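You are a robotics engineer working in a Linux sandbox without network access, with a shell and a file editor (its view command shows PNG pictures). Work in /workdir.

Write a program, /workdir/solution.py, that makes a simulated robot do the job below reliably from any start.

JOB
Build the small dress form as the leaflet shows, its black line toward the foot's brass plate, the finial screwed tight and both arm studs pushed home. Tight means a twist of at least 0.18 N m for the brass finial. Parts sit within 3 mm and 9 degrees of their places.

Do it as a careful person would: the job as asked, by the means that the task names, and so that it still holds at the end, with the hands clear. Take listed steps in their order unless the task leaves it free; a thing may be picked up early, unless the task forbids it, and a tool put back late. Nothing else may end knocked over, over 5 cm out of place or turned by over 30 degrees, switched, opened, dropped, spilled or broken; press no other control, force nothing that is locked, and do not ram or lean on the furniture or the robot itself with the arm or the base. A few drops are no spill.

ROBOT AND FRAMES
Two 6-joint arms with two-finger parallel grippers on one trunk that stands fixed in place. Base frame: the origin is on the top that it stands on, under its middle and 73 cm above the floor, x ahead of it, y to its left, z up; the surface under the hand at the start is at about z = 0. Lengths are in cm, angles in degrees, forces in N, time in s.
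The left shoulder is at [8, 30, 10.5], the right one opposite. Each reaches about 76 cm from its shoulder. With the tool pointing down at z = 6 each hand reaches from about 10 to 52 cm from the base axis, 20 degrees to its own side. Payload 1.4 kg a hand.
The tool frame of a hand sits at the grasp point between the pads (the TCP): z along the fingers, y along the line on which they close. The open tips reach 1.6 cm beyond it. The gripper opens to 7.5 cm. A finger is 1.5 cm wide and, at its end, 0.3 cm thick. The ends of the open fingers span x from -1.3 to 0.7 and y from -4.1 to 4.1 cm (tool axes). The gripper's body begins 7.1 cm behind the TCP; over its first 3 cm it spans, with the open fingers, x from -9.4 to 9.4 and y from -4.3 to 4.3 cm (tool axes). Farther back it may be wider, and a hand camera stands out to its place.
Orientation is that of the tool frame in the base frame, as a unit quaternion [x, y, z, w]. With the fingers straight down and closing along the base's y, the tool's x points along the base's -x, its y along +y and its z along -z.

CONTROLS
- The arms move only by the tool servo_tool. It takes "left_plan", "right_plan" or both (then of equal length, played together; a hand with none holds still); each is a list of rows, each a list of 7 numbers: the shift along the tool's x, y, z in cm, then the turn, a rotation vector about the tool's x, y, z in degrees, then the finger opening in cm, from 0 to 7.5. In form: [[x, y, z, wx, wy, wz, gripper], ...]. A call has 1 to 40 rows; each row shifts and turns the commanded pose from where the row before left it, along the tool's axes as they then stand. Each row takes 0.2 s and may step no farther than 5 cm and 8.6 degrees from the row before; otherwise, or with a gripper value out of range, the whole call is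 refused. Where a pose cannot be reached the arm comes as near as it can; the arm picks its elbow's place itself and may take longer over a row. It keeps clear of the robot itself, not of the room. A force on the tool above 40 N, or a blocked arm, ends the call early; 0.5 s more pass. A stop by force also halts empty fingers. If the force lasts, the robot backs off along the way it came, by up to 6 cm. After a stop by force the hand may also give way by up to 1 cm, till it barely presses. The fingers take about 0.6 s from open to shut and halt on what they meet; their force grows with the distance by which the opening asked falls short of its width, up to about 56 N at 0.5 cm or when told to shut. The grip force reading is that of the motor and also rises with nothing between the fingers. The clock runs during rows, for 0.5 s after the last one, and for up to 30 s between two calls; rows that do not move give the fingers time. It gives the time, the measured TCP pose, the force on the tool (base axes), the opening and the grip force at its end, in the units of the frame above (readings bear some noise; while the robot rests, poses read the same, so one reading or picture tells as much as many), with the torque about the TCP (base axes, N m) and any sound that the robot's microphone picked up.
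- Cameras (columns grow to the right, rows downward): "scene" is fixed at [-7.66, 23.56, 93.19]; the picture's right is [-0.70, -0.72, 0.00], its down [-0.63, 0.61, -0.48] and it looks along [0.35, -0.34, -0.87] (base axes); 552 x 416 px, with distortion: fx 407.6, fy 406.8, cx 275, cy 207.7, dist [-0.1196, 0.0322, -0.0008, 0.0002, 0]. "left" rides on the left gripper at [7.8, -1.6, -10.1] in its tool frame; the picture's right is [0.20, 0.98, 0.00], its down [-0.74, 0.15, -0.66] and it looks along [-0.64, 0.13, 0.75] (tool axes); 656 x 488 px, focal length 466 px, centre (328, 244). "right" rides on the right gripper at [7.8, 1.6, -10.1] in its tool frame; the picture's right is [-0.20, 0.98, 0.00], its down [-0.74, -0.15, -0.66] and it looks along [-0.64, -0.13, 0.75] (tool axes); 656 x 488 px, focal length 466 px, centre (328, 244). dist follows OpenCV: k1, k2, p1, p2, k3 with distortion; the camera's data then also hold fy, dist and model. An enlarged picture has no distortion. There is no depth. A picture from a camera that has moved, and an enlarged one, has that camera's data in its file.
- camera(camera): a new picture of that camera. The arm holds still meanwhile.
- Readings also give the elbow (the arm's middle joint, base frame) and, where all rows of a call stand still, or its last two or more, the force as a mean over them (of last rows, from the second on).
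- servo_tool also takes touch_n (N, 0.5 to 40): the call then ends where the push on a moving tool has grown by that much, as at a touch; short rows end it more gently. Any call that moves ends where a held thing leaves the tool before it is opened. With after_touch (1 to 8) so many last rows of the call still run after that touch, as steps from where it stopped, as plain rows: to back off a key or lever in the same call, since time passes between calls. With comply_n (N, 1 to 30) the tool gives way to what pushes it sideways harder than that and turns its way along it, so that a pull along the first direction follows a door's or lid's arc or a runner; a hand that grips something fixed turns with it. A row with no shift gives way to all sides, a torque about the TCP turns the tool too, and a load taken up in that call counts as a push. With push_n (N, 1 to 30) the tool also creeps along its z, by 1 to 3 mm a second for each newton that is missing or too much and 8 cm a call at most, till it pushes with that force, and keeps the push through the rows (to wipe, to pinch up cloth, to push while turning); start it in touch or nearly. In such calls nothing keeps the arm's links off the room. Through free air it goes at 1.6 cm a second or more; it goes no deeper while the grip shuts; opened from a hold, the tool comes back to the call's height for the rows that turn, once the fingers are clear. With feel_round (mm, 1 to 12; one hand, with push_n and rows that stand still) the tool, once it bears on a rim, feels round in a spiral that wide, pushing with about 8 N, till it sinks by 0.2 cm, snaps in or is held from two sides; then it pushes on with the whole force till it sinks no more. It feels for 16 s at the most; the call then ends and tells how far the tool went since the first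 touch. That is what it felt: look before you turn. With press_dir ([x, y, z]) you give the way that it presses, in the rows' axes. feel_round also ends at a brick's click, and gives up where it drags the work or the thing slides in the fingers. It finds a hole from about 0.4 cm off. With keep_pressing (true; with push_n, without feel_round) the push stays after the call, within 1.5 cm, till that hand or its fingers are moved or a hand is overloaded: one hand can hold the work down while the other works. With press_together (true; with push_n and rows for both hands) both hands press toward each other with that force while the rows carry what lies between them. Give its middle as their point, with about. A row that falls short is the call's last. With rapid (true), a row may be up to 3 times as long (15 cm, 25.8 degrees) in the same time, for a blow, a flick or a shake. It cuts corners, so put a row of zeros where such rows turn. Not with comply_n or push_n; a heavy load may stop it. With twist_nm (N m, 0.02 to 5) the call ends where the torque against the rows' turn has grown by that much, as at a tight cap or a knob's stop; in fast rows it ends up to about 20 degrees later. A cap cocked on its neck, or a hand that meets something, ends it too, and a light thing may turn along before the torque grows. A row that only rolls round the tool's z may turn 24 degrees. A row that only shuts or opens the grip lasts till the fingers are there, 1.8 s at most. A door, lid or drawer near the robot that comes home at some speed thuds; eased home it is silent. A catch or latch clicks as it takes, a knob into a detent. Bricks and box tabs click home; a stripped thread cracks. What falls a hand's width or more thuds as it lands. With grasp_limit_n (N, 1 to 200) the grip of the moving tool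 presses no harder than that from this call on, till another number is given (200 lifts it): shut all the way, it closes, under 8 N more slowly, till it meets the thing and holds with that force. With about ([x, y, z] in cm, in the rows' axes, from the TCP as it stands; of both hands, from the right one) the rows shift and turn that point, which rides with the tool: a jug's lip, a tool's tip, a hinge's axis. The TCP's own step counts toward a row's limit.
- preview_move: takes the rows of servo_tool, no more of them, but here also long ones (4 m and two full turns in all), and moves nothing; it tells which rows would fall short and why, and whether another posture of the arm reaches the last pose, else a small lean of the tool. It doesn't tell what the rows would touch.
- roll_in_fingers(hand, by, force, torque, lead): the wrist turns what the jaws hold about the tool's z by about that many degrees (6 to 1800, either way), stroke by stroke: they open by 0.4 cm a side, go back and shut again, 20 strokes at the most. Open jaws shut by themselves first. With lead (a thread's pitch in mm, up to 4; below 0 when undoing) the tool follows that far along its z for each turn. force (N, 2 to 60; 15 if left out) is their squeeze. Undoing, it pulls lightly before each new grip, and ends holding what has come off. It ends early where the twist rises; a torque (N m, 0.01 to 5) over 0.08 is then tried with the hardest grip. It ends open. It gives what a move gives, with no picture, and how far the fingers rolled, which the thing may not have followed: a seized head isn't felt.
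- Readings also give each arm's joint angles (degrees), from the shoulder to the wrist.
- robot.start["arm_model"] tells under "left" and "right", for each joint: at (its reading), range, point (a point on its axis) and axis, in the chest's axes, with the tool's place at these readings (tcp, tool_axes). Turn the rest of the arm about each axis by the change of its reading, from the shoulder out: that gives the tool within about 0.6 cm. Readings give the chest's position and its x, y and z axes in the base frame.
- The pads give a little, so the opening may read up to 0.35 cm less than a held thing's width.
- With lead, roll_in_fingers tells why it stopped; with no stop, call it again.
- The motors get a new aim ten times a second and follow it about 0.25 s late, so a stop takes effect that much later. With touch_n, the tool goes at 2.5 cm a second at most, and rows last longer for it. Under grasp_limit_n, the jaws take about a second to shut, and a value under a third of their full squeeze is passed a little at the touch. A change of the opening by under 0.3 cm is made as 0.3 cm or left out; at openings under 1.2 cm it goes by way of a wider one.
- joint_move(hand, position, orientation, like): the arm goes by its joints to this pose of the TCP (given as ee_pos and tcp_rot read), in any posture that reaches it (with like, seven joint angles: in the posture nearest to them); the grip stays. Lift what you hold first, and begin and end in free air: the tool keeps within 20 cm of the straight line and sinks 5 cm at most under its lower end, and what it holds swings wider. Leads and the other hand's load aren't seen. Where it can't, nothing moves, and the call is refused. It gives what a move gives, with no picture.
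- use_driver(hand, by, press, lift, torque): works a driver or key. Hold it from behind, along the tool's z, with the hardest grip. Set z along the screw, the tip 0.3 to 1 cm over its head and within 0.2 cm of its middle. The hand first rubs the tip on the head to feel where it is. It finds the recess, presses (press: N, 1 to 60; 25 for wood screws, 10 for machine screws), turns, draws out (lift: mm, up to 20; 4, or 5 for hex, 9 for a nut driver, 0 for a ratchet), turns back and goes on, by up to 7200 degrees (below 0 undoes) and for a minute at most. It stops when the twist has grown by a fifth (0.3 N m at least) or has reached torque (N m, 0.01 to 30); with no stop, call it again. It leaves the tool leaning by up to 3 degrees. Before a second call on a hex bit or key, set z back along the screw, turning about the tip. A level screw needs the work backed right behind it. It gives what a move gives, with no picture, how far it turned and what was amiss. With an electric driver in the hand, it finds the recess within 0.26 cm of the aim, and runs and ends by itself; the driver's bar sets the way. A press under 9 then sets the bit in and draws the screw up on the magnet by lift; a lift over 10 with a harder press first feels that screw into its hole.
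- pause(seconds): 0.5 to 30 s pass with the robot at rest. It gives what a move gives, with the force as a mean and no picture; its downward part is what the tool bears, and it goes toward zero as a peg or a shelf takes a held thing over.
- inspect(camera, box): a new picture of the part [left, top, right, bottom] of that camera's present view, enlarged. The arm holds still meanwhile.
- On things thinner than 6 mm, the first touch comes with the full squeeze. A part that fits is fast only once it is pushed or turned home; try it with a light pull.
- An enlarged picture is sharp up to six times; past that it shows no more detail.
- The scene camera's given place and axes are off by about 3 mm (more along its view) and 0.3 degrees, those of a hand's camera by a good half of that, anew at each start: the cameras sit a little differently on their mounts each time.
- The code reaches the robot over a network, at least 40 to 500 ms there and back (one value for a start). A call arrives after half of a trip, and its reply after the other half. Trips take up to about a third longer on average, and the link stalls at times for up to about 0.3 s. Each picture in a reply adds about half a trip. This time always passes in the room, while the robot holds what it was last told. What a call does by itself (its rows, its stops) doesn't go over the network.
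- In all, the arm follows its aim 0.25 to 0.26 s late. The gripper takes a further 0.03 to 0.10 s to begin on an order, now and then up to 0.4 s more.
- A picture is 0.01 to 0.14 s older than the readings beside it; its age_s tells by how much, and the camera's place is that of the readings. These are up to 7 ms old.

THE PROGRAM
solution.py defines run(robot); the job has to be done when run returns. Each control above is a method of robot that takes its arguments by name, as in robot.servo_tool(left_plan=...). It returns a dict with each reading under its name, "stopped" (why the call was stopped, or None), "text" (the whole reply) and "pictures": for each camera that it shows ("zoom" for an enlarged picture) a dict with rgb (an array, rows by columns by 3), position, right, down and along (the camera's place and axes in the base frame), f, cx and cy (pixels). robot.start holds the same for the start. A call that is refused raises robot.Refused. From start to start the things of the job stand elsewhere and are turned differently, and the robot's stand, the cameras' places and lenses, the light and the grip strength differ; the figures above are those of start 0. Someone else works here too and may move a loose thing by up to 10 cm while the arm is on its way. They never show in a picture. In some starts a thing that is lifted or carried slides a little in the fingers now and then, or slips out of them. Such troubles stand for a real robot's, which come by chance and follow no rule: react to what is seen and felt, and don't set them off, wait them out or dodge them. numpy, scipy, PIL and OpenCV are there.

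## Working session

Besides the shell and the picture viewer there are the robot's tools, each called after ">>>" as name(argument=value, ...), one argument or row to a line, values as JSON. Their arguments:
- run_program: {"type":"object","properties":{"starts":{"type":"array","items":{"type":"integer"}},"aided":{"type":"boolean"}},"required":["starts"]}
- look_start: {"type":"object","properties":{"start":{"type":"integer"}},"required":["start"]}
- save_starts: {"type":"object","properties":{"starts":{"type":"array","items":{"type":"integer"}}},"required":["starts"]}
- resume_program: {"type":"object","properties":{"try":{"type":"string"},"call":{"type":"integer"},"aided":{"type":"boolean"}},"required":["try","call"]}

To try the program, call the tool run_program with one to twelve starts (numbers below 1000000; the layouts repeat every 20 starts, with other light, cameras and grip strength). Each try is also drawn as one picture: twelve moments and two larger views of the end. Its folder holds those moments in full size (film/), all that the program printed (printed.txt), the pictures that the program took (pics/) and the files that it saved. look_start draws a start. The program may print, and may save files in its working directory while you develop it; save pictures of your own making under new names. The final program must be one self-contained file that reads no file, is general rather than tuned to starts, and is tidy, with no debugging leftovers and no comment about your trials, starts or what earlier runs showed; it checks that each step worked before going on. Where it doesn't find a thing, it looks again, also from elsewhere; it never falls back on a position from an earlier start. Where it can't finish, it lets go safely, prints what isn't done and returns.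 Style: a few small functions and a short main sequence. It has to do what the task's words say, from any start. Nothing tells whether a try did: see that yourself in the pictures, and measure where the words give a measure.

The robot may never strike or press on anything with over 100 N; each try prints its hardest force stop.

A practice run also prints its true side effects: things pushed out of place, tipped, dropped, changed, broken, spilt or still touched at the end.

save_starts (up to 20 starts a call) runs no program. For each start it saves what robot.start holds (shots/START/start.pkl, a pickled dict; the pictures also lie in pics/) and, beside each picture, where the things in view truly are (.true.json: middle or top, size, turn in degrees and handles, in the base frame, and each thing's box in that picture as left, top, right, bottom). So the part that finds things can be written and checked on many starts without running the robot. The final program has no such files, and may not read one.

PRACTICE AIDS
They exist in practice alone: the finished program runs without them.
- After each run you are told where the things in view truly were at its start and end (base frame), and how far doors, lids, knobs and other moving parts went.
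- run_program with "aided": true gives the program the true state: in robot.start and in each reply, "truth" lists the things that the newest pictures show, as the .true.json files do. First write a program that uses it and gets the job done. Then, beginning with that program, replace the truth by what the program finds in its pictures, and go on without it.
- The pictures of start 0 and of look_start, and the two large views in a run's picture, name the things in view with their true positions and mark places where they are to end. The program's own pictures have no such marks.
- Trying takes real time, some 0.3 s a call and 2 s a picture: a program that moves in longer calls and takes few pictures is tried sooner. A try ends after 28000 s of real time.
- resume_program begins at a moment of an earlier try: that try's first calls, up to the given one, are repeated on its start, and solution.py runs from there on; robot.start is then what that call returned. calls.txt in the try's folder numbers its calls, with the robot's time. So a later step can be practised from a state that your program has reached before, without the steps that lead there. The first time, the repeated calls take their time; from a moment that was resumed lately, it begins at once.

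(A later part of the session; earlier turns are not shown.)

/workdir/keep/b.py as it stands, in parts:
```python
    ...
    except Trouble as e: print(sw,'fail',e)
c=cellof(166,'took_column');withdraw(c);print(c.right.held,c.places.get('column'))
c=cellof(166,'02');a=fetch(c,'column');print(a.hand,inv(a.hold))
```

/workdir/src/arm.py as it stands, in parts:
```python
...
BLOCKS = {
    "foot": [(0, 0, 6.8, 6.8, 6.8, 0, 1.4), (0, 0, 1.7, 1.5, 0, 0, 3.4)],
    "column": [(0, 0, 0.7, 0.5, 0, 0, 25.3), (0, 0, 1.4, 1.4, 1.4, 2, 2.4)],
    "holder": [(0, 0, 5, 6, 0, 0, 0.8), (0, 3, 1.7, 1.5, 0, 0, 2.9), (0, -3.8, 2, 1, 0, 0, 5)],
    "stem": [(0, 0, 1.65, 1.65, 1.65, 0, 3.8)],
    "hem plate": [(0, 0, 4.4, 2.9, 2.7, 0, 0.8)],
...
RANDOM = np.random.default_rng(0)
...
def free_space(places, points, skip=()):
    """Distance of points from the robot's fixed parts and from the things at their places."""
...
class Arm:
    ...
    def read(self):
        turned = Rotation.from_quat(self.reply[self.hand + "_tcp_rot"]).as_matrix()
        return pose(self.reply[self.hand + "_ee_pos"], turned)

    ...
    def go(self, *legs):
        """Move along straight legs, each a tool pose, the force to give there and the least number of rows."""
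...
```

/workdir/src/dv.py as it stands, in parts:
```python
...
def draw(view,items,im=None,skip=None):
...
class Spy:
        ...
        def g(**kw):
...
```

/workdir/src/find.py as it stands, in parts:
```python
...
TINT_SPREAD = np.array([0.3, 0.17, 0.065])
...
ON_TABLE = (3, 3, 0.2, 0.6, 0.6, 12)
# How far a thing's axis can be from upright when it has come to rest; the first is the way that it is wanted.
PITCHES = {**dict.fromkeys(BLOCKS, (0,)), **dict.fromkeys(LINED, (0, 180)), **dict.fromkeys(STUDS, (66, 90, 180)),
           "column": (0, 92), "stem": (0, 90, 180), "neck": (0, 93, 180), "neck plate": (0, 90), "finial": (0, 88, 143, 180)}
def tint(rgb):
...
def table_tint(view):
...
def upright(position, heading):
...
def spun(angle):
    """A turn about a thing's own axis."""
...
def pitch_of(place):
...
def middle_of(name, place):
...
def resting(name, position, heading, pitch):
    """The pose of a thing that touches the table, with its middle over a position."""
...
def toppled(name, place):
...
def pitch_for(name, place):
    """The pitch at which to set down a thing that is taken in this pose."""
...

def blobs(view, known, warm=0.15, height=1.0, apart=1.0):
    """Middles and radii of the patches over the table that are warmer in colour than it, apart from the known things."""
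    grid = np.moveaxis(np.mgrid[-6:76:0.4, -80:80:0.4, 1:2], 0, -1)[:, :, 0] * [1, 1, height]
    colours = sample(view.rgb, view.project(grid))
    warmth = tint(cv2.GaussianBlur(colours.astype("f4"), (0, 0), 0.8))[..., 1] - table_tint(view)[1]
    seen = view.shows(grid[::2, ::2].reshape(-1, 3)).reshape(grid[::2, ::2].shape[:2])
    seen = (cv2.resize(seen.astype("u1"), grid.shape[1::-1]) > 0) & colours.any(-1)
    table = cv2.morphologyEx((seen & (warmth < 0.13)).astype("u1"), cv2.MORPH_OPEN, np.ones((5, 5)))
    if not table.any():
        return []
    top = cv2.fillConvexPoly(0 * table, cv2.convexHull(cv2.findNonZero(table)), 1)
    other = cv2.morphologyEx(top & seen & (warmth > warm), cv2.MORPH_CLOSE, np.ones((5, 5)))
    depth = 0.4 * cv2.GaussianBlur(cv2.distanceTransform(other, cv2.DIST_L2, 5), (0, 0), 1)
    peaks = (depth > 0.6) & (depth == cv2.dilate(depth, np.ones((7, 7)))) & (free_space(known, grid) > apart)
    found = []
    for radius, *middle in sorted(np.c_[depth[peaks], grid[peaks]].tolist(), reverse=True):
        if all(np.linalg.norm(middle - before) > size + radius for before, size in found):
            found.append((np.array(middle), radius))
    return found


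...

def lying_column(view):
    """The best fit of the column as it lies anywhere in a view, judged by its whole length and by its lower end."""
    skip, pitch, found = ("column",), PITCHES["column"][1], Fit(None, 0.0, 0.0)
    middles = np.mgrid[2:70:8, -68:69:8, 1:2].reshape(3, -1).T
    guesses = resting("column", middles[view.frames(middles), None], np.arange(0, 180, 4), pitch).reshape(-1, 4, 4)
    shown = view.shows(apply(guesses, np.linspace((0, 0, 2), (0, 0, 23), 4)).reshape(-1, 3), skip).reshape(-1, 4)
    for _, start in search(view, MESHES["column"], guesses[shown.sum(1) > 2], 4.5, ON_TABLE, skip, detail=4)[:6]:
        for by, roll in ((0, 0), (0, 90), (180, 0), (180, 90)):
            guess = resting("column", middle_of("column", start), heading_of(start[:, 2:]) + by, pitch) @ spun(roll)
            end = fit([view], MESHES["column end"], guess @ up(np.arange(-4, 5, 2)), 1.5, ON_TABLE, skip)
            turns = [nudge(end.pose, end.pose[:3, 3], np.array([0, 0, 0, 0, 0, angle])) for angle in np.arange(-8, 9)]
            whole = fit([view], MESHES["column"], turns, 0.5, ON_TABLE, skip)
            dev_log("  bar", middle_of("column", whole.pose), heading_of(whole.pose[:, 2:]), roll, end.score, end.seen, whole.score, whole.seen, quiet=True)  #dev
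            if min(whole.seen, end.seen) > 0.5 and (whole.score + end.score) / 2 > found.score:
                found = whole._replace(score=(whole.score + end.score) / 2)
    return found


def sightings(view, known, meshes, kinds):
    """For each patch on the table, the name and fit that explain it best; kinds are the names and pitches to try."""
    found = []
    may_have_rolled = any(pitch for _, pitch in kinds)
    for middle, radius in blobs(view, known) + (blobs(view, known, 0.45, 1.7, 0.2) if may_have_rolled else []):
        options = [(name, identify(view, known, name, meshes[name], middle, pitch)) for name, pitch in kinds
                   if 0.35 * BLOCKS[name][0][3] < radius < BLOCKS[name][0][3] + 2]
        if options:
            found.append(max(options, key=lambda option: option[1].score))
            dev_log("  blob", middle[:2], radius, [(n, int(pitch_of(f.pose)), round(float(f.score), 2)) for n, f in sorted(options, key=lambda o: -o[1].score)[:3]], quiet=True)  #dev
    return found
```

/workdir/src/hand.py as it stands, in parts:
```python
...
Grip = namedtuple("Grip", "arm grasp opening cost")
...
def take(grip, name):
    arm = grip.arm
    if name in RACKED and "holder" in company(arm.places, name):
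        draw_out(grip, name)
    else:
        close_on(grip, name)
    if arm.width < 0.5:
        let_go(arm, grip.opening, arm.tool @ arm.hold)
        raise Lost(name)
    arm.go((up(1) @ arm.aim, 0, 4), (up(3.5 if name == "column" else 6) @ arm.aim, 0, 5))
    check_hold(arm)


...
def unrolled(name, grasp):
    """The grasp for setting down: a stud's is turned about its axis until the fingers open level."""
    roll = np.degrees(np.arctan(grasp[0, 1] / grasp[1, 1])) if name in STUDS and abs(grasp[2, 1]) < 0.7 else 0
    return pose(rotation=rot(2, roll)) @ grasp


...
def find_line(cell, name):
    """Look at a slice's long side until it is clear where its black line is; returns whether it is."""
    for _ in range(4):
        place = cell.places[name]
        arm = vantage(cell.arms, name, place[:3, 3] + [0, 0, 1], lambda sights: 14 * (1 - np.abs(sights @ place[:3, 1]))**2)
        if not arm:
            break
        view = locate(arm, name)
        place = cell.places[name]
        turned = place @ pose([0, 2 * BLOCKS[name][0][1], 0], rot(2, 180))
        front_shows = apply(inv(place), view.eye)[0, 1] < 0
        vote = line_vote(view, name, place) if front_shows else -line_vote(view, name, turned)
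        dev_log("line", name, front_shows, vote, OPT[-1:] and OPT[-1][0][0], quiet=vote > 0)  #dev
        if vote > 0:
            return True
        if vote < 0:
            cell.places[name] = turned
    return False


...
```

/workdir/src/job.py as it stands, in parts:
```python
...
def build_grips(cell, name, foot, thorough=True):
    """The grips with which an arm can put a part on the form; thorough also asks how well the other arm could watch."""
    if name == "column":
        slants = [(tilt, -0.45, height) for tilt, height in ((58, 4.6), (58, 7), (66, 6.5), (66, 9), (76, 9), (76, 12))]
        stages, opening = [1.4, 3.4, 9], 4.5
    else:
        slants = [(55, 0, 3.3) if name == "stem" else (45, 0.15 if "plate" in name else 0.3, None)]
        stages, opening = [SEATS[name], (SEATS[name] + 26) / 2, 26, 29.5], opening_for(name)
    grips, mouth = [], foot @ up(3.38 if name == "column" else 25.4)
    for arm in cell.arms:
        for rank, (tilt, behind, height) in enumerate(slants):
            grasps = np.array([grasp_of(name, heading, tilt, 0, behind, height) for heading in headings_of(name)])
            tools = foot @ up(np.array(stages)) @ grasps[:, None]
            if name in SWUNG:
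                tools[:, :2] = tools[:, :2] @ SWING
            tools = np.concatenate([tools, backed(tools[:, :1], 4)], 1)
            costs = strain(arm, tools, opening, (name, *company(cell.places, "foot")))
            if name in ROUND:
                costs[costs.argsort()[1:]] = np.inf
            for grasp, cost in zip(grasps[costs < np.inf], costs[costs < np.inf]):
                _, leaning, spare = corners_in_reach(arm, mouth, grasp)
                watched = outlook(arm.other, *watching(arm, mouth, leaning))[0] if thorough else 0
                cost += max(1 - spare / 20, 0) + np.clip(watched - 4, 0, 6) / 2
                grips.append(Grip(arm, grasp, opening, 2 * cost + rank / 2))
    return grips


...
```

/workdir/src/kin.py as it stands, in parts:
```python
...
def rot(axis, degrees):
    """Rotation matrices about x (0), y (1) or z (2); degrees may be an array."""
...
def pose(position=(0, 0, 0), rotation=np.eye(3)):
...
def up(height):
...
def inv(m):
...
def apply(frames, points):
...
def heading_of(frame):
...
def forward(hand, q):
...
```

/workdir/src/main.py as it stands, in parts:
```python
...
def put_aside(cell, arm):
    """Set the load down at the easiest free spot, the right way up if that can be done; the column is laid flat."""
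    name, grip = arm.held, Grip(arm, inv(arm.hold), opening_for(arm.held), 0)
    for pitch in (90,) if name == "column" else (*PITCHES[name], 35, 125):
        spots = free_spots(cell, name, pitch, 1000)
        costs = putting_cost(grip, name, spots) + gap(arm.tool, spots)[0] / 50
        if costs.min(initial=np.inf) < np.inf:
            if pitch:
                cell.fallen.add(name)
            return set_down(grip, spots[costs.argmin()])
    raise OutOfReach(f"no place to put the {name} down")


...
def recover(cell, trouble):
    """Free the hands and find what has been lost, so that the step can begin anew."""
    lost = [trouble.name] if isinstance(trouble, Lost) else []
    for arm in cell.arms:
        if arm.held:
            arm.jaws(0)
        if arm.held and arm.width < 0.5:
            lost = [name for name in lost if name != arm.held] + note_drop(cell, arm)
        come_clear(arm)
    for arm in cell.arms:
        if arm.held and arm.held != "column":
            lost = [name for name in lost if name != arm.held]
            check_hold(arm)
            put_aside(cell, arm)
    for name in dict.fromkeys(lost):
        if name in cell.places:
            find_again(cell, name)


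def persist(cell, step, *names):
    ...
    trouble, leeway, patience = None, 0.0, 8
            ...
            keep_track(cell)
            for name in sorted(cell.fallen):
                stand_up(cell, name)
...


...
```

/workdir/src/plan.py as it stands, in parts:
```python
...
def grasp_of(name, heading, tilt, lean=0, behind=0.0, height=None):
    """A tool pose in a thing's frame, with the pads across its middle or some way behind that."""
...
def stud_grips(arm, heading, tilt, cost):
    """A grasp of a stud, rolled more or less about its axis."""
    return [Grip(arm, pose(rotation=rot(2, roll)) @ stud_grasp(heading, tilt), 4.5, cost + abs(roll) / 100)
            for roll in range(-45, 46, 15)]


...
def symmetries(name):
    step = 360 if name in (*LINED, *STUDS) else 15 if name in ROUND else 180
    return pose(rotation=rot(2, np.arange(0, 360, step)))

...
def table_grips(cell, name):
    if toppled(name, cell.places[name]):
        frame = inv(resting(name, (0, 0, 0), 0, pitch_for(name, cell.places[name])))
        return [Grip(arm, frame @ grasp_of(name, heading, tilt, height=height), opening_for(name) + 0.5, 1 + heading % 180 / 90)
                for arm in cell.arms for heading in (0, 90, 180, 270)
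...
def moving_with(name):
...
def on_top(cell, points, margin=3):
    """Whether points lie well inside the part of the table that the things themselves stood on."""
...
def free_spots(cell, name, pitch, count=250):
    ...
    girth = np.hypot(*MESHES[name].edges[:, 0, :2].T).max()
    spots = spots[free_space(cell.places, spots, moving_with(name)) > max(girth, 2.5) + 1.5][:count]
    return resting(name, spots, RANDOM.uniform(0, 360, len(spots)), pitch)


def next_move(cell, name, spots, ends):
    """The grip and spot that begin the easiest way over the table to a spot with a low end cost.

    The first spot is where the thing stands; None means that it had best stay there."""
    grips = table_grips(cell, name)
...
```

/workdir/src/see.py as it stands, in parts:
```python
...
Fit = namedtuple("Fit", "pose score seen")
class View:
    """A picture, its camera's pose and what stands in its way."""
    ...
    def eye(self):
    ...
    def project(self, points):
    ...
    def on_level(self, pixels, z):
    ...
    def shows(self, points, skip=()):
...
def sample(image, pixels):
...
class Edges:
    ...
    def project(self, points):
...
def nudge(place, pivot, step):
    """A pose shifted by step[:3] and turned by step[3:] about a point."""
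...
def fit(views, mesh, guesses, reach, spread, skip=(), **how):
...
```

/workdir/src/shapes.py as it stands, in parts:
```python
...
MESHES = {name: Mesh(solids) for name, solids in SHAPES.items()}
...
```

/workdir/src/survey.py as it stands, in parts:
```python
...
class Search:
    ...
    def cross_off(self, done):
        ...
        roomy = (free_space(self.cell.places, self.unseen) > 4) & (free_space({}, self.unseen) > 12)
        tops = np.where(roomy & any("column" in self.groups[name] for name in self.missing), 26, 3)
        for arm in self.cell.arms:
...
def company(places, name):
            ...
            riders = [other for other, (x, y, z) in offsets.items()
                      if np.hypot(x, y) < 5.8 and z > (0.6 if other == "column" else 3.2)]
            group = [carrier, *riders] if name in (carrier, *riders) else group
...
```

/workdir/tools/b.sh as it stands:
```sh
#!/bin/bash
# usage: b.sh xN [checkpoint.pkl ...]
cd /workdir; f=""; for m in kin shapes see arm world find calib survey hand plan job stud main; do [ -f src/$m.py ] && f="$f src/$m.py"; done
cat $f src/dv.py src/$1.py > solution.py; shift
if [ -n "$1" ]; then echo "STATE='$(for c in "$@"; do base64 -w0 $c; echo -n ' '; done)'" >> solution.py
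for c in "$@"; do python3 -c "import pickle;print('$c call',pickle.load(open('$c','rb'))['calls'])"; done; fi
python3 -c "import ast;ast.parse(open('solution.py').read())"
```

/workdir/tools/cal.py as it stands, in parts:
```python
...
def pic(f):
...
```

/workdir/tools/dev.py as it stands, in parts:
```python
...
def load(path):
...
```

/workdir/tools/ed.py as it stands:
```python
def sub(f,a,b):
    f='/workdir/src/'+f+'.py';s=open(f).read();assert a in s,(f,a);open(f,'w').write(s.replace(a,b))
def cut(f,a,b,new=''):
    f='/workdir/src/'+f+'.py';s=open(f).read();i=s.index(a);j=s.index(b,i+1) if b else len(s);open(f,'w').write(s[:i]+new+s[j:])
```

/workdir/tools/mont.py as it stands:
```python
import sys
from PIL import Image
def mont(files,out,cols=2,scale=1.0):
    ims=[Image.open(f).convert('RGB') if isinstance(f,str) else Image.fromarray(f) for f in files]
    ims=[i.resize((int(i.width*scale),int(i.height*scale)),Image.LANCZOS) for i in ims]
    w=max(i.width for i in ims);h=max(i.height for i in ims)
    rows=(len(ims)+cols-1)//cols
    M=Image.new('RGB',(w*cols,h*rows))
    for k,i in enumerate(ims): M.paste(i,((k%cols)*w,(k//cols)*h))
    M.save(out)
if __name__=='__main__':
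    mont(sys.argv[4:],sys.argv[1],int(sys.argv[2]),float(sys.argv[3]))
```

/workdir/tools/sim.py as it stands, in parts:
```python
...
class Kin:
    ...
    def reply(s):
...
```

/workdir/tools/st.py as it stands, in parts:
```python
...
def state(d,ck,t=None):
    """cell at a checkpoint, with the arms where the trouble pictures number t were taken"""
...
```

```bash
cd /workdir; sed -n 1,17p src/arm.py | cut -c1-170; cat > tools/lc.py <<'EOF'
exec(open('/workdir/tools/st.py').read())
import time
def replay(d,lo,hi,c):
    F=[f for f in sorted(glob.glob(d+'/pics/*.png')) if lo<=int(os.path.basename(f).split('_')[0])<=hi]
    wide=View(pic(F[0]),c.blocked);zoom=5
    size, view = np.array(wide.rgb.shape[1::-1]), copy(wide)
    view.f, view.centre, view.bend = zoom * view.f, 0.56 * zoom * size, (0, 0)
    view.rgb = np.zeros((*(2 * view.centre[::-1]).astype(int), 3), np.uint8)
    for f in F[1:]:
        part=View(pic(f));pixels = RANDOM.uniform(0.1, 0.9, (2000, 2)) * size
        before = sample(wide.rgb, wide.project(part.on_level(pixels, 0)))
        gain = np.median((before + 1.0) / (sample(part.rgb, pixels) + 1.0), 0);ratio = view.f / part.f
        cv2.warpAffine((part.rgb * gain).clip(0, 255).astype(np.uint8),np.c_[ratio * np.eye(2), view.centre - ratio * part.centre],view.rgb.shape[1::-1], view.rgb, borderMode=cv2.BORDER_TRANSPARENT)
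    return view
def dev_log(*a,**k): print(*[np.round(x,2) if isinstance(x,(float,np.floating,np.ndarray)) else x for x in a])
def show(v,f,name):
    im=v.rgb.copy()
    if f.pose is not None:
        im=draw(v,[(MESHES['column'],f.pose,(255,0,255),'column')]);m=v.project(middle_of('column',f.pose)[None])[0].astype(int)
        if im.shape[0]>1000: im=im[max(m[1]-330,0):m[1]+330,max(m[0]-330,0):m[0]+330]
    Image.fromarray(im).save(name)
if __name__=='__main__':
  k=0
  for d,lo,hi in (('runs/063_start219',279,284),('runs/063_start219',303,321),('runs/054_start185',242,245),('runs/054_start185',274,288)):
    c=state(d,'took_column')
    for a in c.arms:
        a.held=None;T=forward(a.hand,np.array([100 if a.hand=='left' else -100,-50,120,10,0,0.]));c.left.reply.update({a.hand+'_ee_pos':T[:3,3],a.hand+'_tcp_rot':Rotation.from_matrix(T[:3,:3]).as_quat()})
    v=replay(d,lo,hi,c);t=time.time();f=lying_column(v);print(d,lo,round(time.time()-t,1),f.score,f.seen,None if f.pose is None else (middle_of('column',f.pose),heading_of(f.pose[:,2:])));show(v,f,f'v/lc{k}.png');k+=1
EOF
tools/b.sh x0; cat tools/d2.py | head -20; timeout 500 python3 -u tools/lc.py 2>&1 | grep -v "^  bar" | tail -30
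```

```text
# ---------------------------------------------------------------- free space

# Upright blocks that bound each thing: middle x, y, half length, half width, corner radius, bottom, top.
BLOCKS = {
    "foot": [(0, 0, 6.8, 6.8, 6.8, 0, 1.4), (0, 0, 1.7, 1.5, 0, 0, 3.4)],
    "column": [(0, 0, 0.7, 0.5, 0, 0, 25.3), (0, 0, 1.4, 1.4, 1.4, 2, 2.4)],
    "holder": [(0, 0, 5, 6, 0, 0, 0.8), (0, 3, 1.7, 1.5, 0, 0, 2.9), (0, -3.8, 2, 1, 0, 0, 5)],
    "stem": [(0, 0, 1.65, 1.65, 1.65, 0, 3.8)],
    "hem plate": [(0, 0, 4.4, 2.9, 2.7, 0, 0.8)],
    "hip": [(0, 0.2, 4.35, 2.9, 2.7, 0, 3.6)],
    "waist": [(0, 0, 4, 2.65, 2.5, 0, 3.2)],
    "rib": [(0, -0.2, 3.6, 2.5, 2.4, 0, 2)],
    "bust": [(0, -0.4, 4, 2.85, 2.5, 0, 2.6)],
    "shoulder": [(0, 0, 4, 2.55, 2.3, 0, 2.4), (0, 0, 2.5, 1.7, 1.6, 0, 3.4)],
    "neck": [(0, 0, 1.45, 1.45, 1.45, 0, 1.7)],
import sys,glob,os,json;sys.path.insert(0,'/workdir/tools')
for f in ('kin','shapes','see','arm','world','find','calib','survey','hand','plan','job','stud','main','dv'):
    if os.path.exists(f'/workdir/src/{f}.py'): exec(compile(open(f'/workdir/src/{f}.py').read(),f'src/{f}.py','exec'))
from mont import mont
def load(path):
    d=pickle.load(open(path+'.pkl','rb'));d['cam']['rgb']=np.array(Image.open(path+'.png').convert('RGB'));return d
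runs/063_start219 279 17.1 0.21758488082066113 0.5714285714285714 (array([70.65, 12.59,  1.04]), np.float64(-0.6787412742537157))
runs/063_start219 303 47.8 0.4104716870909945 1.0 (array([47.41, 58.61,  1.16]), np.float64(0.3302882104203074))
runs/054_start185 242 14.1 0.381150837685162 0.5442307692307692 (array([ 45.01, -25.99,   1.1 ]), np.float64(-134.1218540639304))
runs/054_start185 274 48.5 0.0 0.0 None
```

```bash
cd /workdir; python3 tools/mont.py v/a.png 2 1.0 runs/063_start219/pics/303_scene.png runs/054_start185/pics/274_scene.png v/lc1.png v/lc2.png
```

```text
(no output)
```

View /workdir/v/a.png

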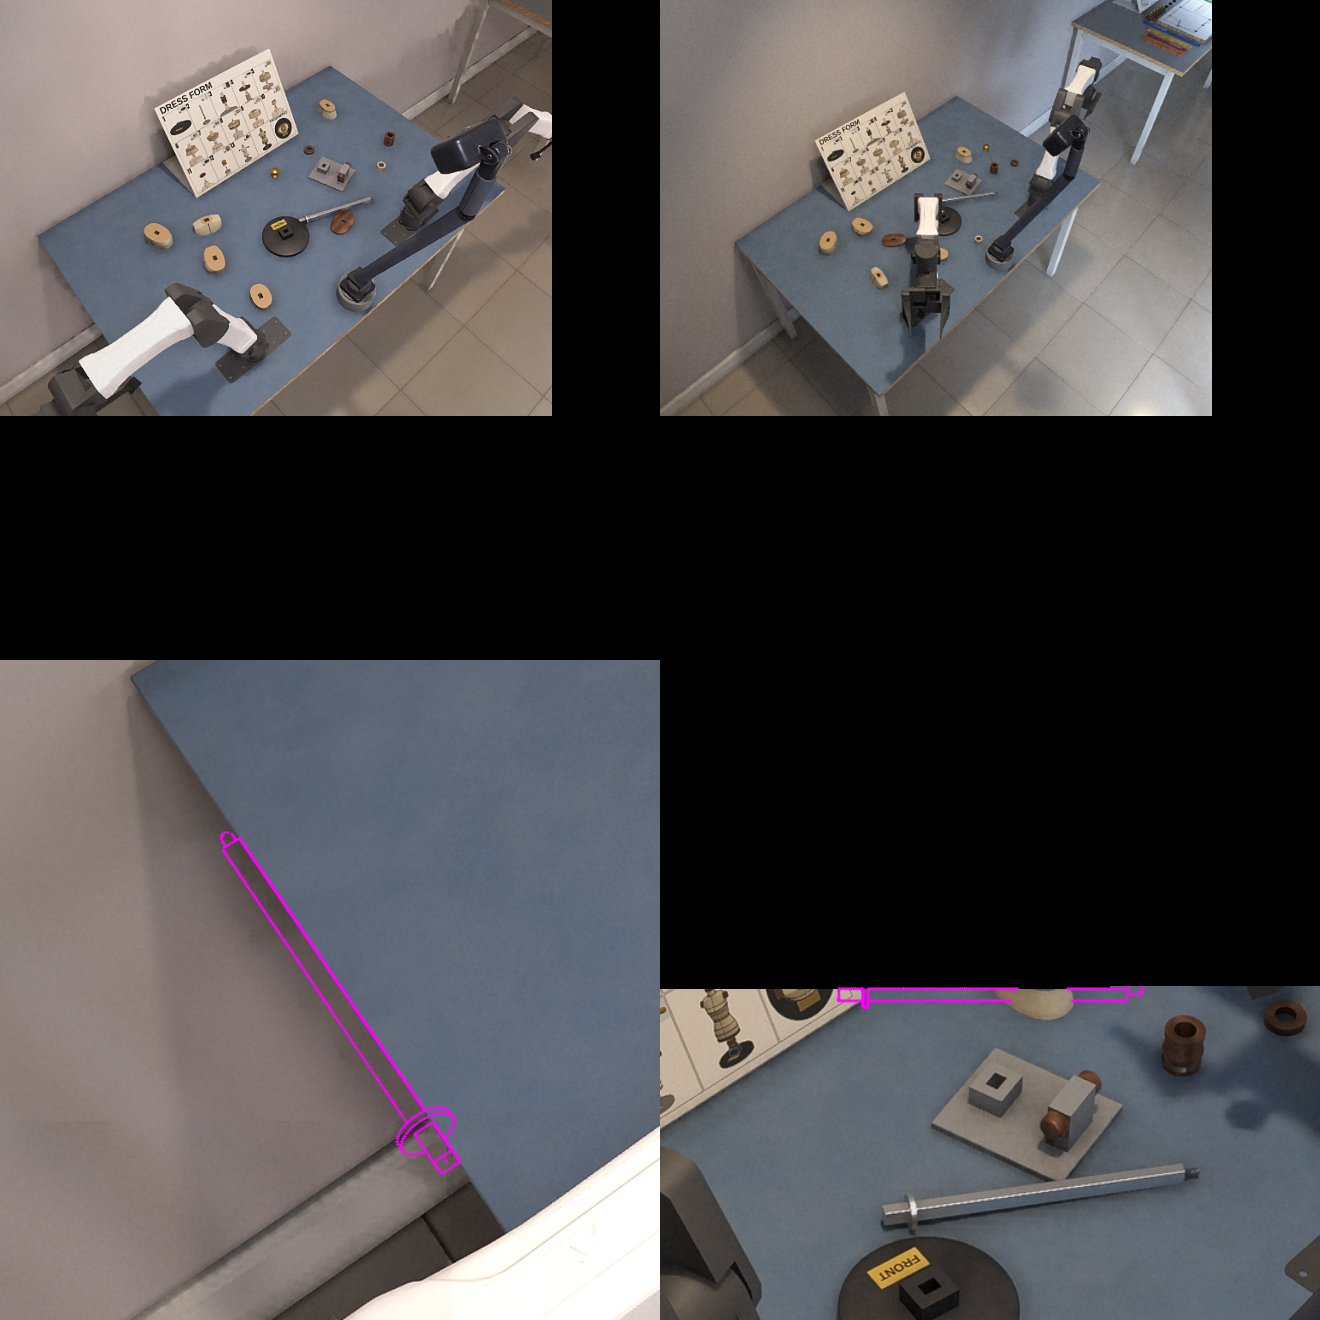

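```bash
cd /workdir; cat > /tmp/e.py <<'EOF'
exec(open('tools/ed.py').read())
cut('find','def blobs(','    table = cv2.morph','''def table_map(view, height):
    """A grid over the table at a height, the tints that a view shows there and where it shows any."""
    grid = np.moveaxis(np.mgrid[-6:76:0.4, -80:80:0.4, 1:2], 0, -1)[:, :, 0] * [1, 1, height]
    colours = sample(view.rgb, view.project(grid))
    seen = view.shows(grid[::2, ::2].reshape(-1, 3)).reshape(grid[::2, ::2].shape[:2])
    seen = (cv2.resize(seen.astype("u1"), grid.shape[1::-1]) > 0) & colours.any(-1)
    return grid, tint(cv2.GaussianBlur(colours.astype("f4"), (0, 0), 0.8)) - table_tint(view), seen


def blobs(view, known, warm=0.15, height=1.0, apart=1.0):
    """Middles and radii of the patches over the table that are warmer in colour than it, apart from the known things."""
    grid, tints, seen = table_map(view, height)
    warmth = tints[..., 1]
''')
cut('find','def lying_column','def sightings','''def stripe(view):
    """The middle and heading of the clearest long, narrow stripe with bare table on both sides."""
    grid, tints, seen = table_map(view, 1.2)
    tints, options = (tints / TINT_SPREAD).astype("f4"), []
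    bare = (seen & (tints[..., 1] < 1)).astype("f4")
    for heading in range(0, 180, 2):
        along, across = rot(2, heading)[:2, :2].T
        flanks = [np.roll(np.dstack([tints, bare]), np.round(by * across).astype(int), (0, 1)) for by in (-4.5, 4.5)]
        ridge = np.min([np.linalg.norm(tints - flank[..., :3], axis=-1) * flank[..., 3] for flank in flanks], 0)
        line = cv2.line(np.zeros((61, 61), "f4"), *np.round(30 + np.outer([-29, 29], along[::-1])).astype(int).tolist(), 1)
        score = cv2.filter2D((ridge - 0.3).clip(0, 0.6) * seen, -1, line / line.sum())
        options.append((score.max(), heading, grid.reshape(-1, 3)[score.argmax()]))
    return max(options)


def lying_column(view, known):
    """The best fit of the column along a stripe, judged by its whole length and by its lower end."""
    clearness, heading, middle = stripe(view)
    skip, fits = ("column",), [Fit(None, 0.0, 0.0)]
    dev_log("  stripe", clearness, heading, middle, quiet=True)  #dev
    for by, roll in ((0, 0), (0, 90), (180, 0), (180, 90)) if clearness > 0.12 else ():
        guess = resting("column", middle, heading + by, PITCHES["column"][1]) @ spun(roll)
        end = fit([view], MESHES["column end"], guess @ up(np.arange(-8, 9, 2)), 1.5, LEANING, skip)
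        turns = [nudge(end.pose, end.pose[:3, 3], np.array([0, 0, 0, 0, 0, angle])) for angle in np.arange(-8, 9)]
        whole = fit([view], MESHES["column"], turns, 0.5, LEANING, skip)
        dev_log("  bar", middle_of("column", whole.pose), heading_of(whole.pose[:, 2:]), pitch_of(whole.pose), roll, end.score, end.seen, whole.score, whole.seen, quiet=True)  #dev
        fits.append(whole._replace(score=(whole.score + end.score) / 2 * (min(whole.seen, end.seen) > 0.5)))
    return max(fits, key=lambda found: found.score)


''')
sub('find','# How far a thing\'s axis','LEANING = (3, 3, 0.4, 2, 2, 12)\n# How far a thing\'s axis')
EOF
python3 /tmp/e.py; sed -i 's/lying_column(v)/lying_column(v,c.places)/' tools/lc.py; timeout 500 python3 -u tools/lc.py 2>&1 | tail -30;python3 tools/mont.py v/a.png 2 1.0 v/lc[0-3].png
```

```text
  stripe 0.13 70 [ 20.4 -24.    1.2]
  bar [ 17.57 -31.6    1.29] 72.16 91.94 0 0.0 0.0 0.28 0.11
  bar [ 16.69 -31.03   1.39] 69.68 91.95 90 0.0 0.0 0.27 0.14
  bar [ 21.32 -20.22   0.87] -108.46 91.97 0 0.47 0.16 0.75 0.33
  bar [ 20.65 -20.95   1.28] -107.07 92.04 90 0.28 0.2 0.4 0.32
runs/063_start219 279 2.3 0.0 0.0 None
  stripe 0.36 90 [74.4 26.4  1.2]
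  bar [73.35 16.33  1.4 ] 97.46 91.99 0 0.0 0.0 0.11 0.71
  bar [73.94 16.3   1.38] 88.55 91.91 90 0.0 0.0 0.32 0.7
  bar [72.94 25.77  1.07] -88.13 91.96 0 0.16 1.0 0.25 1.0
  bar [73.9  34.55  1.36] -88.11 91.95 90 0.19 1.0 0.29 1.0
runs/063_start219 303 3.1 0.2418141336498928 1.0 (array([73.9 , 34.55,  1.36]), np.float64(-88.11247715348314))
  stripe 0.27 6 [ -0.8 -36.4   1.2]
  bar [  2.45 -34.12   1.46] 16.23 89.27 0 0.22 1.0 0.26 0.6
  bar [  5.66 -33.8    0.84] 13.51 92.2 90 0.19 1.0 0.23 0.52
  bar [ -5.74 -37.06   0.88] -178.23 92.12 0 0.24 0.16 0.1 0.72
  bar [ -5.68 -38.22   0.88] -173.87 92.19 90 0.32 0.15 0.1 0.73
runs/054_start185 242 2.7 0.23886279651241638 0.5953757225433526 (array([  2.45, -34.12,   1.46]), np.float64(16.22781257516279))
  stripe 0.6 90 [ 74.4 -44.8   1.2]
  bar [ 73.02 -41.79   0.99] 87.94 91.9 0 0.16 1.0 0.27 0.9
  bar [ 74.51 -35.52   0.76] 87.83 92.02 90 0.16 1.0 0.29 0.66
  bar [ 74.01 -38.08   1.28] -88.7 91.98 0 0.0 0.0 0.28 0.65
  bar [ 74.05 -38.33   1.27] -88.75 91.96 90 0.0 0.0 0.34 0.65
runs/054_start185 274 2.8 0.22321493281628382 0.6641074856046065 (array([ 74.51, -35.52,   0.76]), np.float64(87.83073045834496))
```

View /workdir/v/a.png

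```text
read_image /workdir/v/a.png failed: ret.returncode=1, ret.stderr=b'convert: the picture is 6182x4658 pixels; each side may be at most 4096\n'
```

```bash
cd /workdir; cat > /tmp/t.py <<'EOF'
__name__='x'
exec(open('/workdir/tools/lc.py').read())
ims=[]
VV=[]
for d,lo,hi in (('runs/063_start219',303,321),('runs/054_start185',242,245),('runs/054_start185',274,288)):
    c=state(d,'took_column')
    for a in c.arms:
        a.held=None;T=forward(a.hand,np.array([100 if a.hand=='left' else -100,-50,120,10,0,0.]));c.left.reply.update({a.hand+'_ee_pos':T[:3,3],a.hand+'_tcp_rot':Rotation.from_matrix(T[:3,:3]).as_quat()})
    v=replay(d,lo,hi,c);g,t,s=table_map(v,1.2);print(table_tint(v),list(c.places))
    rgb=sample(v.rgb,v.project(g)).astype('u1')
    ims.append(np.hstack([rgb,((t/TINT_SPREAD*40+128).clip(0,255)*s[...,None]).astype('u1')]))
Image.fromarray(np.vstack(ims)).resize((1600,1230),0).save('v/a.png')
EOF
timeout 200 python3 -u /tmp/t.py
```

```text
[ 4.74 -0.22 -0.02] ['leaflet', 'neck plate', 'rib', 'hip', 'finial', 'stem', 'hem plate', 'waist', 'bust', 'shoulder', 'holder', 'stud 1', 'stud 2', 'neck', 'foot']
[ 4.71 -0.18 -0.  ] ['leaflet', 'rib', 'neck', 'neck plate', 'stem', 'hip', 'hem plate', 'shoulder', 'finial', 'holder', 'stud 1', 'stud 2', 'waist', 'bust', 'foot']
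[ 4.69 -0.16 -0.  ] ['leaflet', 'rib', 'neck', 'neck plate', 'stem', 'hip', 'hem plate', 'shoulder', 'finial', 'holder', 'stud 1', 'stud 2', 'waist', 'bust', 'foot']
```

View /workdir/v/a.png

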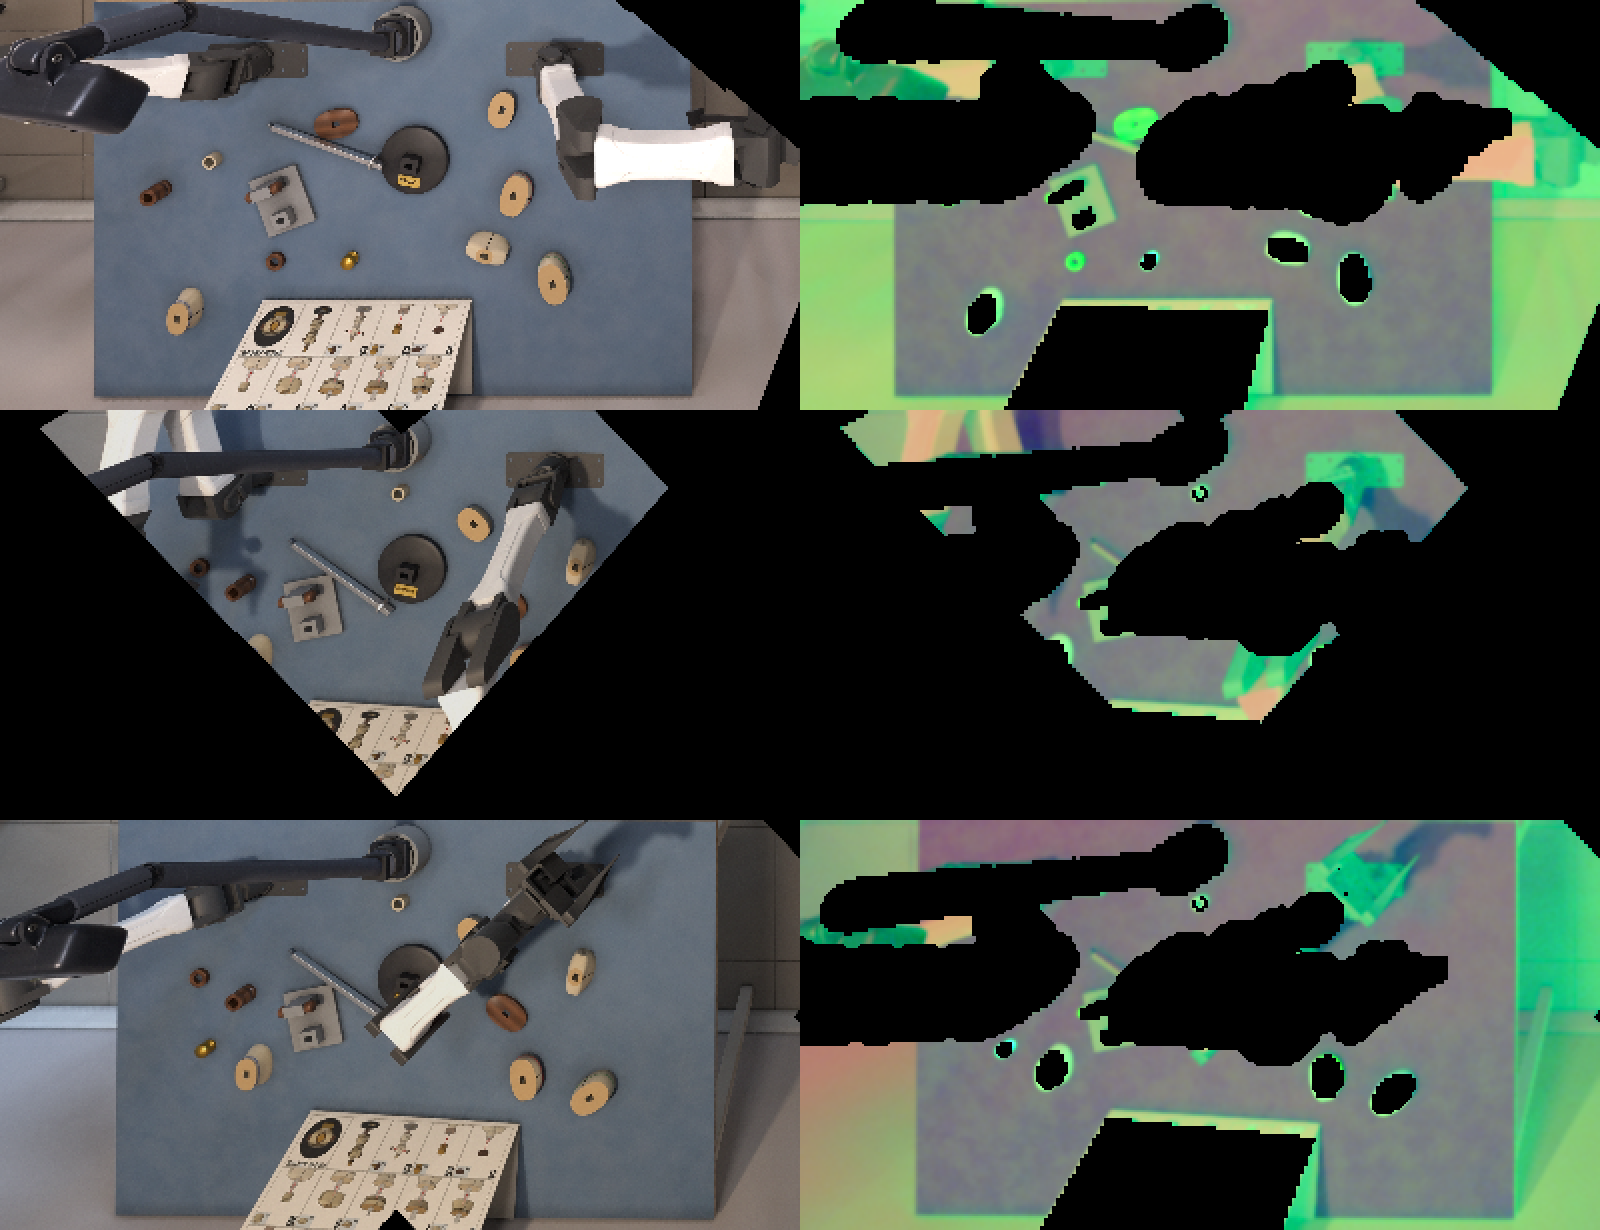

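```bash
cd /workdir; cat > /tmp/e.py <<'EOF'
exec(open('tools/ed.py').read())
sub('find','bare = (seen & (tints[..., 1] < 1)).astype("f4")','bare = (seen & (tints[..., 1] < 1) & (grid[..., 0] < 70)).astype("f4")')
sub('find','def lying_column(view, known):','def lying_column(view):')
EOF
python3 /tmp/e.py; sed -i 's/lying_column(v,c.places)/lying_column(v)/; s/a.held=None;T=/a.held=None;a.hides=lambda eye,p,q=None:np.zeros(len(p),bool);T=/; s/    Image.fromarray(im).save(name)/    Image.fromarray(cv2.resize(im,(660,660)) if im.shape[0]>1000 else im).save(name)/' tools/lc.py; timeout 500 python3 -u tools/lc.py 2>&1 | tail -30;python3 tools/mont.py v/a.png 2 0.8 v/lc[0-3].png
```

```text
  stripe 0.46 72 [ 23.2 -15.6   1.2]
  bar [25.84 -8.25  0.51] 69.08 91.96 0 0.35 0.98 0.6 0.66
  bar [ 23.7  -13.63   1.1 ] 68.95 91.96 90 0.16 1.0 0.37 0.87
  bar [ 23.17 -15.47   0.64] -107.81 93.04 0 0.63 0.87 0.72 0.95
  bar [ 23.08 -15.31   1.1 ] -107.87 93.0 90 0.31 0.89 0.46 0.97
runs/063_start219 279 2.7 0.6754033393195457 0.94921875 (array([ 23.17, -15.47,   0.64]), np.float64(-107.80535361685725))
  stripe 0.46 72 [ 23.2 -15.6   1.2]
  bar [25.81 -8.32  0.52] 69.14 91.86 0 0.35 0.99 0.6 0.66
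  bar [ 23.66 -13.57   1.16] 69.06 91.96 90 0.17 1.0 0.39 0.88
  bar [ 23.18 -15.47   0.63] -107.82 93.02 0 0.64 0.86 0.74 0.95
  bar [ 23.08 -15.3    1.09] -107.82 93.01 90 0.31 0.89 0.47 0.97
runs/063_start219 303 2.8 0.6857703970660599 0.947265625 (array([ 23.18, -15.47,   0.63]), np.float64(-107.81563046816757))
  stripe 0.49 56 [ 27.6 -12.    1.2]
  bar [ 28.04 -11.17   0.89] 53.67 90.87 0 0.33 1.0 0.53 1.0
  bar [ 28.05 -11.13   1.1 ] 53.63 91.18 90 0.28 1.0 0.46 1.0
  bar [ 27.37 -12.58   0.65] -123.78 92.03 0 0.53 1.0 0.67 1.0
  bar [ 27.25 -12.4    1.02] -123.41 92.19 90 0.34 1.0 0.46 1.0
runs/054_start185 242 2.7 0.5992849615688847 1.0 (array([ 27.37, -12.58,   0.65]), np.float64(-123.77792392702327))
  stripe 0.43 54 [ 25.6 -14.8   1.2]
  bar [ 28.03 -11.08   0.94] 53.1 91.57 0 0.32 1.0 0.43 1.0
  bar [30.62 -7.83  0.87] 52.68 92.31 90 0.26 1.0 0.34 1.0
  bar [ 25.45 -15.15   0.74] -124.09 91.63 0 0.4 1.0 0.52 1.0
  bar [ 26.08 -13.57   1.36] -124.31 91.02 90 0.19 1.0 0.35 1.0
runs/054_start185 274 2.8 0.45973389214416954 1.0 (array([ 25.45, -15.15,   0.74]), np.float64(-124.09199894830614))
```

View /workdir/v/a.png

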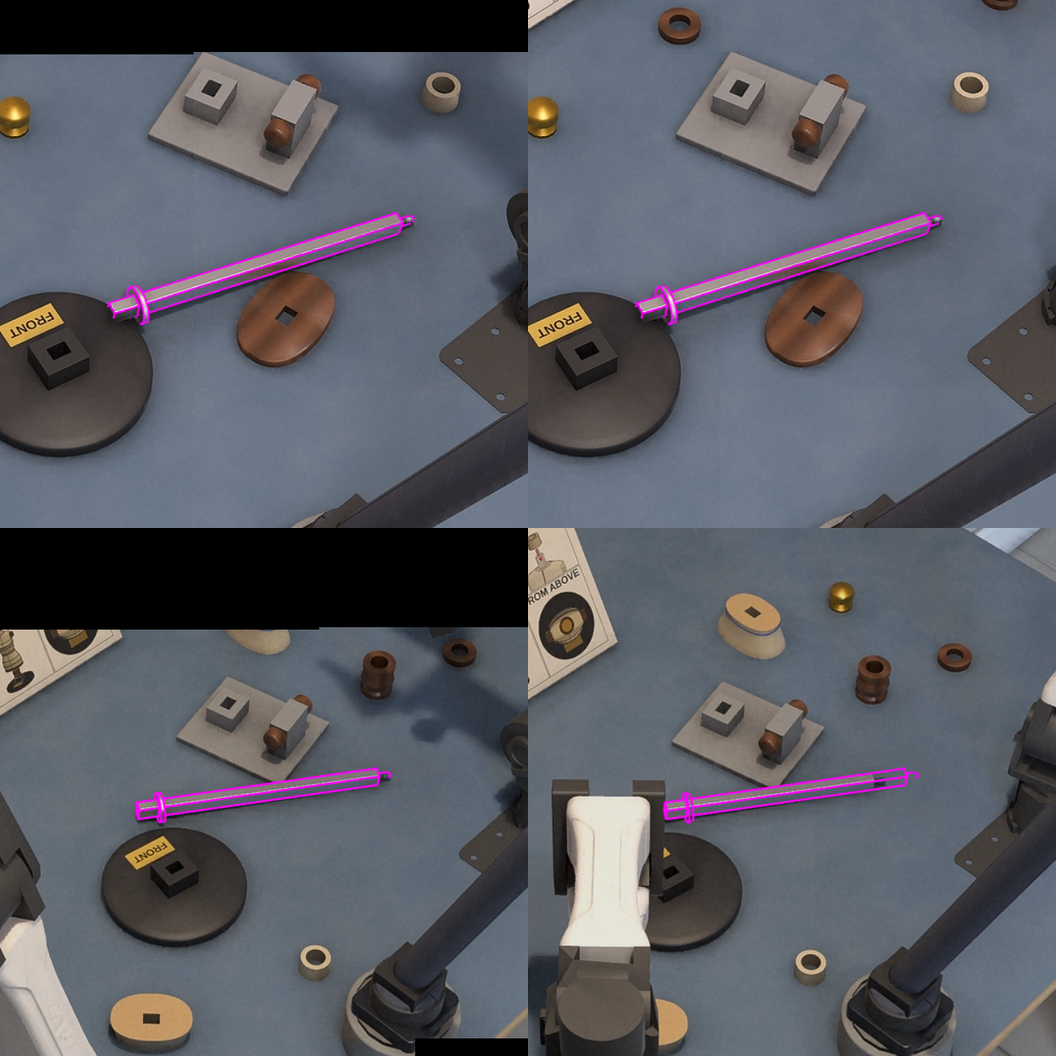

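```bash
cd /workdir; cat > /tmp/e.py <<'EOF'
exec(open('tools/ed.py').read())
sub('find','''    found = []
    may_have_rolled = any(pitch for _, pitch in kinds)
''','''    if any(name == "column" for name, _ in kinds):
        return [("column", lying_column(view))]
    found = []
    may_have_rolled = any(pitch for _, pitch in kinds)
''')
sub('survey','any("column" in self.groups[name] for name in self.missing)','any("column" in list(self.groups[name])[1:] for name in self.missing)')
sub('survey','''                      if np.hypot(x, y) < 5.8 and z > (0.6 if other == "column" else 3.2)]''','''                      if np.hypot(x, y) < 5.8 and (pitch_of(places[other]) < 45 if other == "column" else z > 3.2)]''')
sub('plan','''    if toppled(name, cell.places[name]):
        frame = inv(resting(name, (0, 0, 0), 0, pitch_for(name, cell.places[name])))
''','''    place = cell.places[name]
    if toppled(name, place) and name == "column":
        frame = inv(place) @ upright(middle_of(name, place), heading_of(place[:, 2:]))
        return [Grip(arm, frame @ grasp_of(name, heading, tilt), 3.0, 1 + abs(tilt) / 100)
                for arm in cell.arms for heading in (0, 180) for tilt in (0, 20, 40, -20)]
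    if toppled(name, place):
        frame = inv(resting(name, (0, 0, 0), 0, pitch_for(name, place)))
''')
sub('plan','''    spots = spots[free_space(cell.places, spots, moving_with(name)) > max(girth, 2.5) + 1.5][:count]
    return resting(name, spots, RANDOM.uniform(0, 360, len(spots)), pitch)
''','''    spots = spots[free_space(cell.places, spots, moving_with(name)) > max(girth, 2.5) + 1.5]
    places = resting(name, spots, RANDOM.uniform(0, 360, len(spots)), pitch)
    if name == "column" and pitch:
        bars = apply(places, np.linspace((0, 0, 0), (0, 0, 25), 11))
        clear = (free_space(cell.places, bars, (name,)).min(1) > 2.2) & on_top(cell, bars[:, 0]) & on_top(cell, bars[:, -1])
        return (places[clear][:count // 2, None] @ spun(np.arange(0, 360, 90))).reshape(-1, 4, 4)
    return places[:count]
''')
sub('job','''        stages, opening = [1.4, 3.4, 9], 4.5
''','''        stages, opening = [1.4, 3.4, 9], 4.5
        if toppled(name, cell.places[name]):
            slants, opening = [(tilt, -0.25, height) for height in (7.5, 9) for tilt in (58, 66, 76)], 3.0
''')
sub('hand','''    arm.go((up(1) @ arm.aim, 0, 4), (up(3.5''','''    if name == "column" and (arm.width > 1.15) != (abs(arm.hold[1, 0]) > 0.7):
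        arm.hold = arm.hold @ spun(90)
    arm.go((up(1) @ arm.aim, 0, 4), (up(3.5''')
sub('main','for pitch in (90,) if name == "column" else','for pitch in PITCHES[name][1:] if name == "column" else')
sub('main','''        if arm.held and arm.held != "column":''','''        if arm.held and (arm.held != "column" or isinstance(trouble, OutOfReach) and arm.leeway > 0.25):''')
sub('main','sorted(cell.fallen):','sorted(cell.fallen - {"column"}):')
sub('hand','    turned = place @ pose([0, 2 * BLOCKS','    turned = place @ pose([0, 2 * BLOCKS') if 0 else None
sub('plan','pose(rotation=rot(2, roll)) @ stud_grasp','spun(roll) @ stud_grasp')
sub('plan','return pose(rotation=rot(2, np.arange(0, 360, step)))','return spun(np.arange(0, 360, step))')
sub('hand','return pose(rotation=rot(2, roll)) @ grasp','return spun(roll) @ grasp')
EOF
python3 /tmp/e.py; grep -n "pose(rotation=rot(2" src/*.py | grep -v "src/x"; python3 - <<'EOF'
import pickle,glob,numpy as np,collections
C=collections.Counter()
for f in sorted(glob.glob('/workdir/runs/0[56]*/ck_took_column.pkl')):
    st=pickle.load(open(f,'rb'));a=[a for a in st['arms'] if a['held']][0];g=np.linalg.inv(a['hold']);h='left' if st['arms'][0]['held'] else 'right'
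    C[(round(g[2,3]),int(round(np.degrees(np.arccos(-g[2,2]))/4)*4),abs(a['hold'][1,0])>.7,round(st['reply'][h+'_grip_width'],1))]+=1
print(C)
EOF
cat tools/all.py
```

```text
src/find.py:34:    return pose(rotation=rot(2, angle))
src/stud.py:150:    tools = leaning @ (pose(rotation=rot(2, SPINS)) @ grasp)[:, None]
src/stud.py:225:        arm.hold = arm.hold @ pose(rotation=rot(2, -SPINS[costs.argmin()]))
Counter({(5, 56, np.False_, 0.9): 17, (7, 60, np.False_, 0.9): 10, (5, 60, np.False_, 0.9): 7, (5, 56, np.False_, 1.0): 6, (8, 60, np.True_, 1.3): 5, (8, 60, np.False_, 0.9): 4, (5, 60, np.True_, 1.3): 4, (7, 56, np.False_, 0.9): 2, (5, 60, np.True_, 1.4): 2, (8, 56, np.True_, 1.3): 1, (7, 60, np.False_, 1.0): 1})
import sys
exec(open('/workdir/tools/sim.py').read())
for s in map(int,sys.argv[1:]): simrun(s)
```

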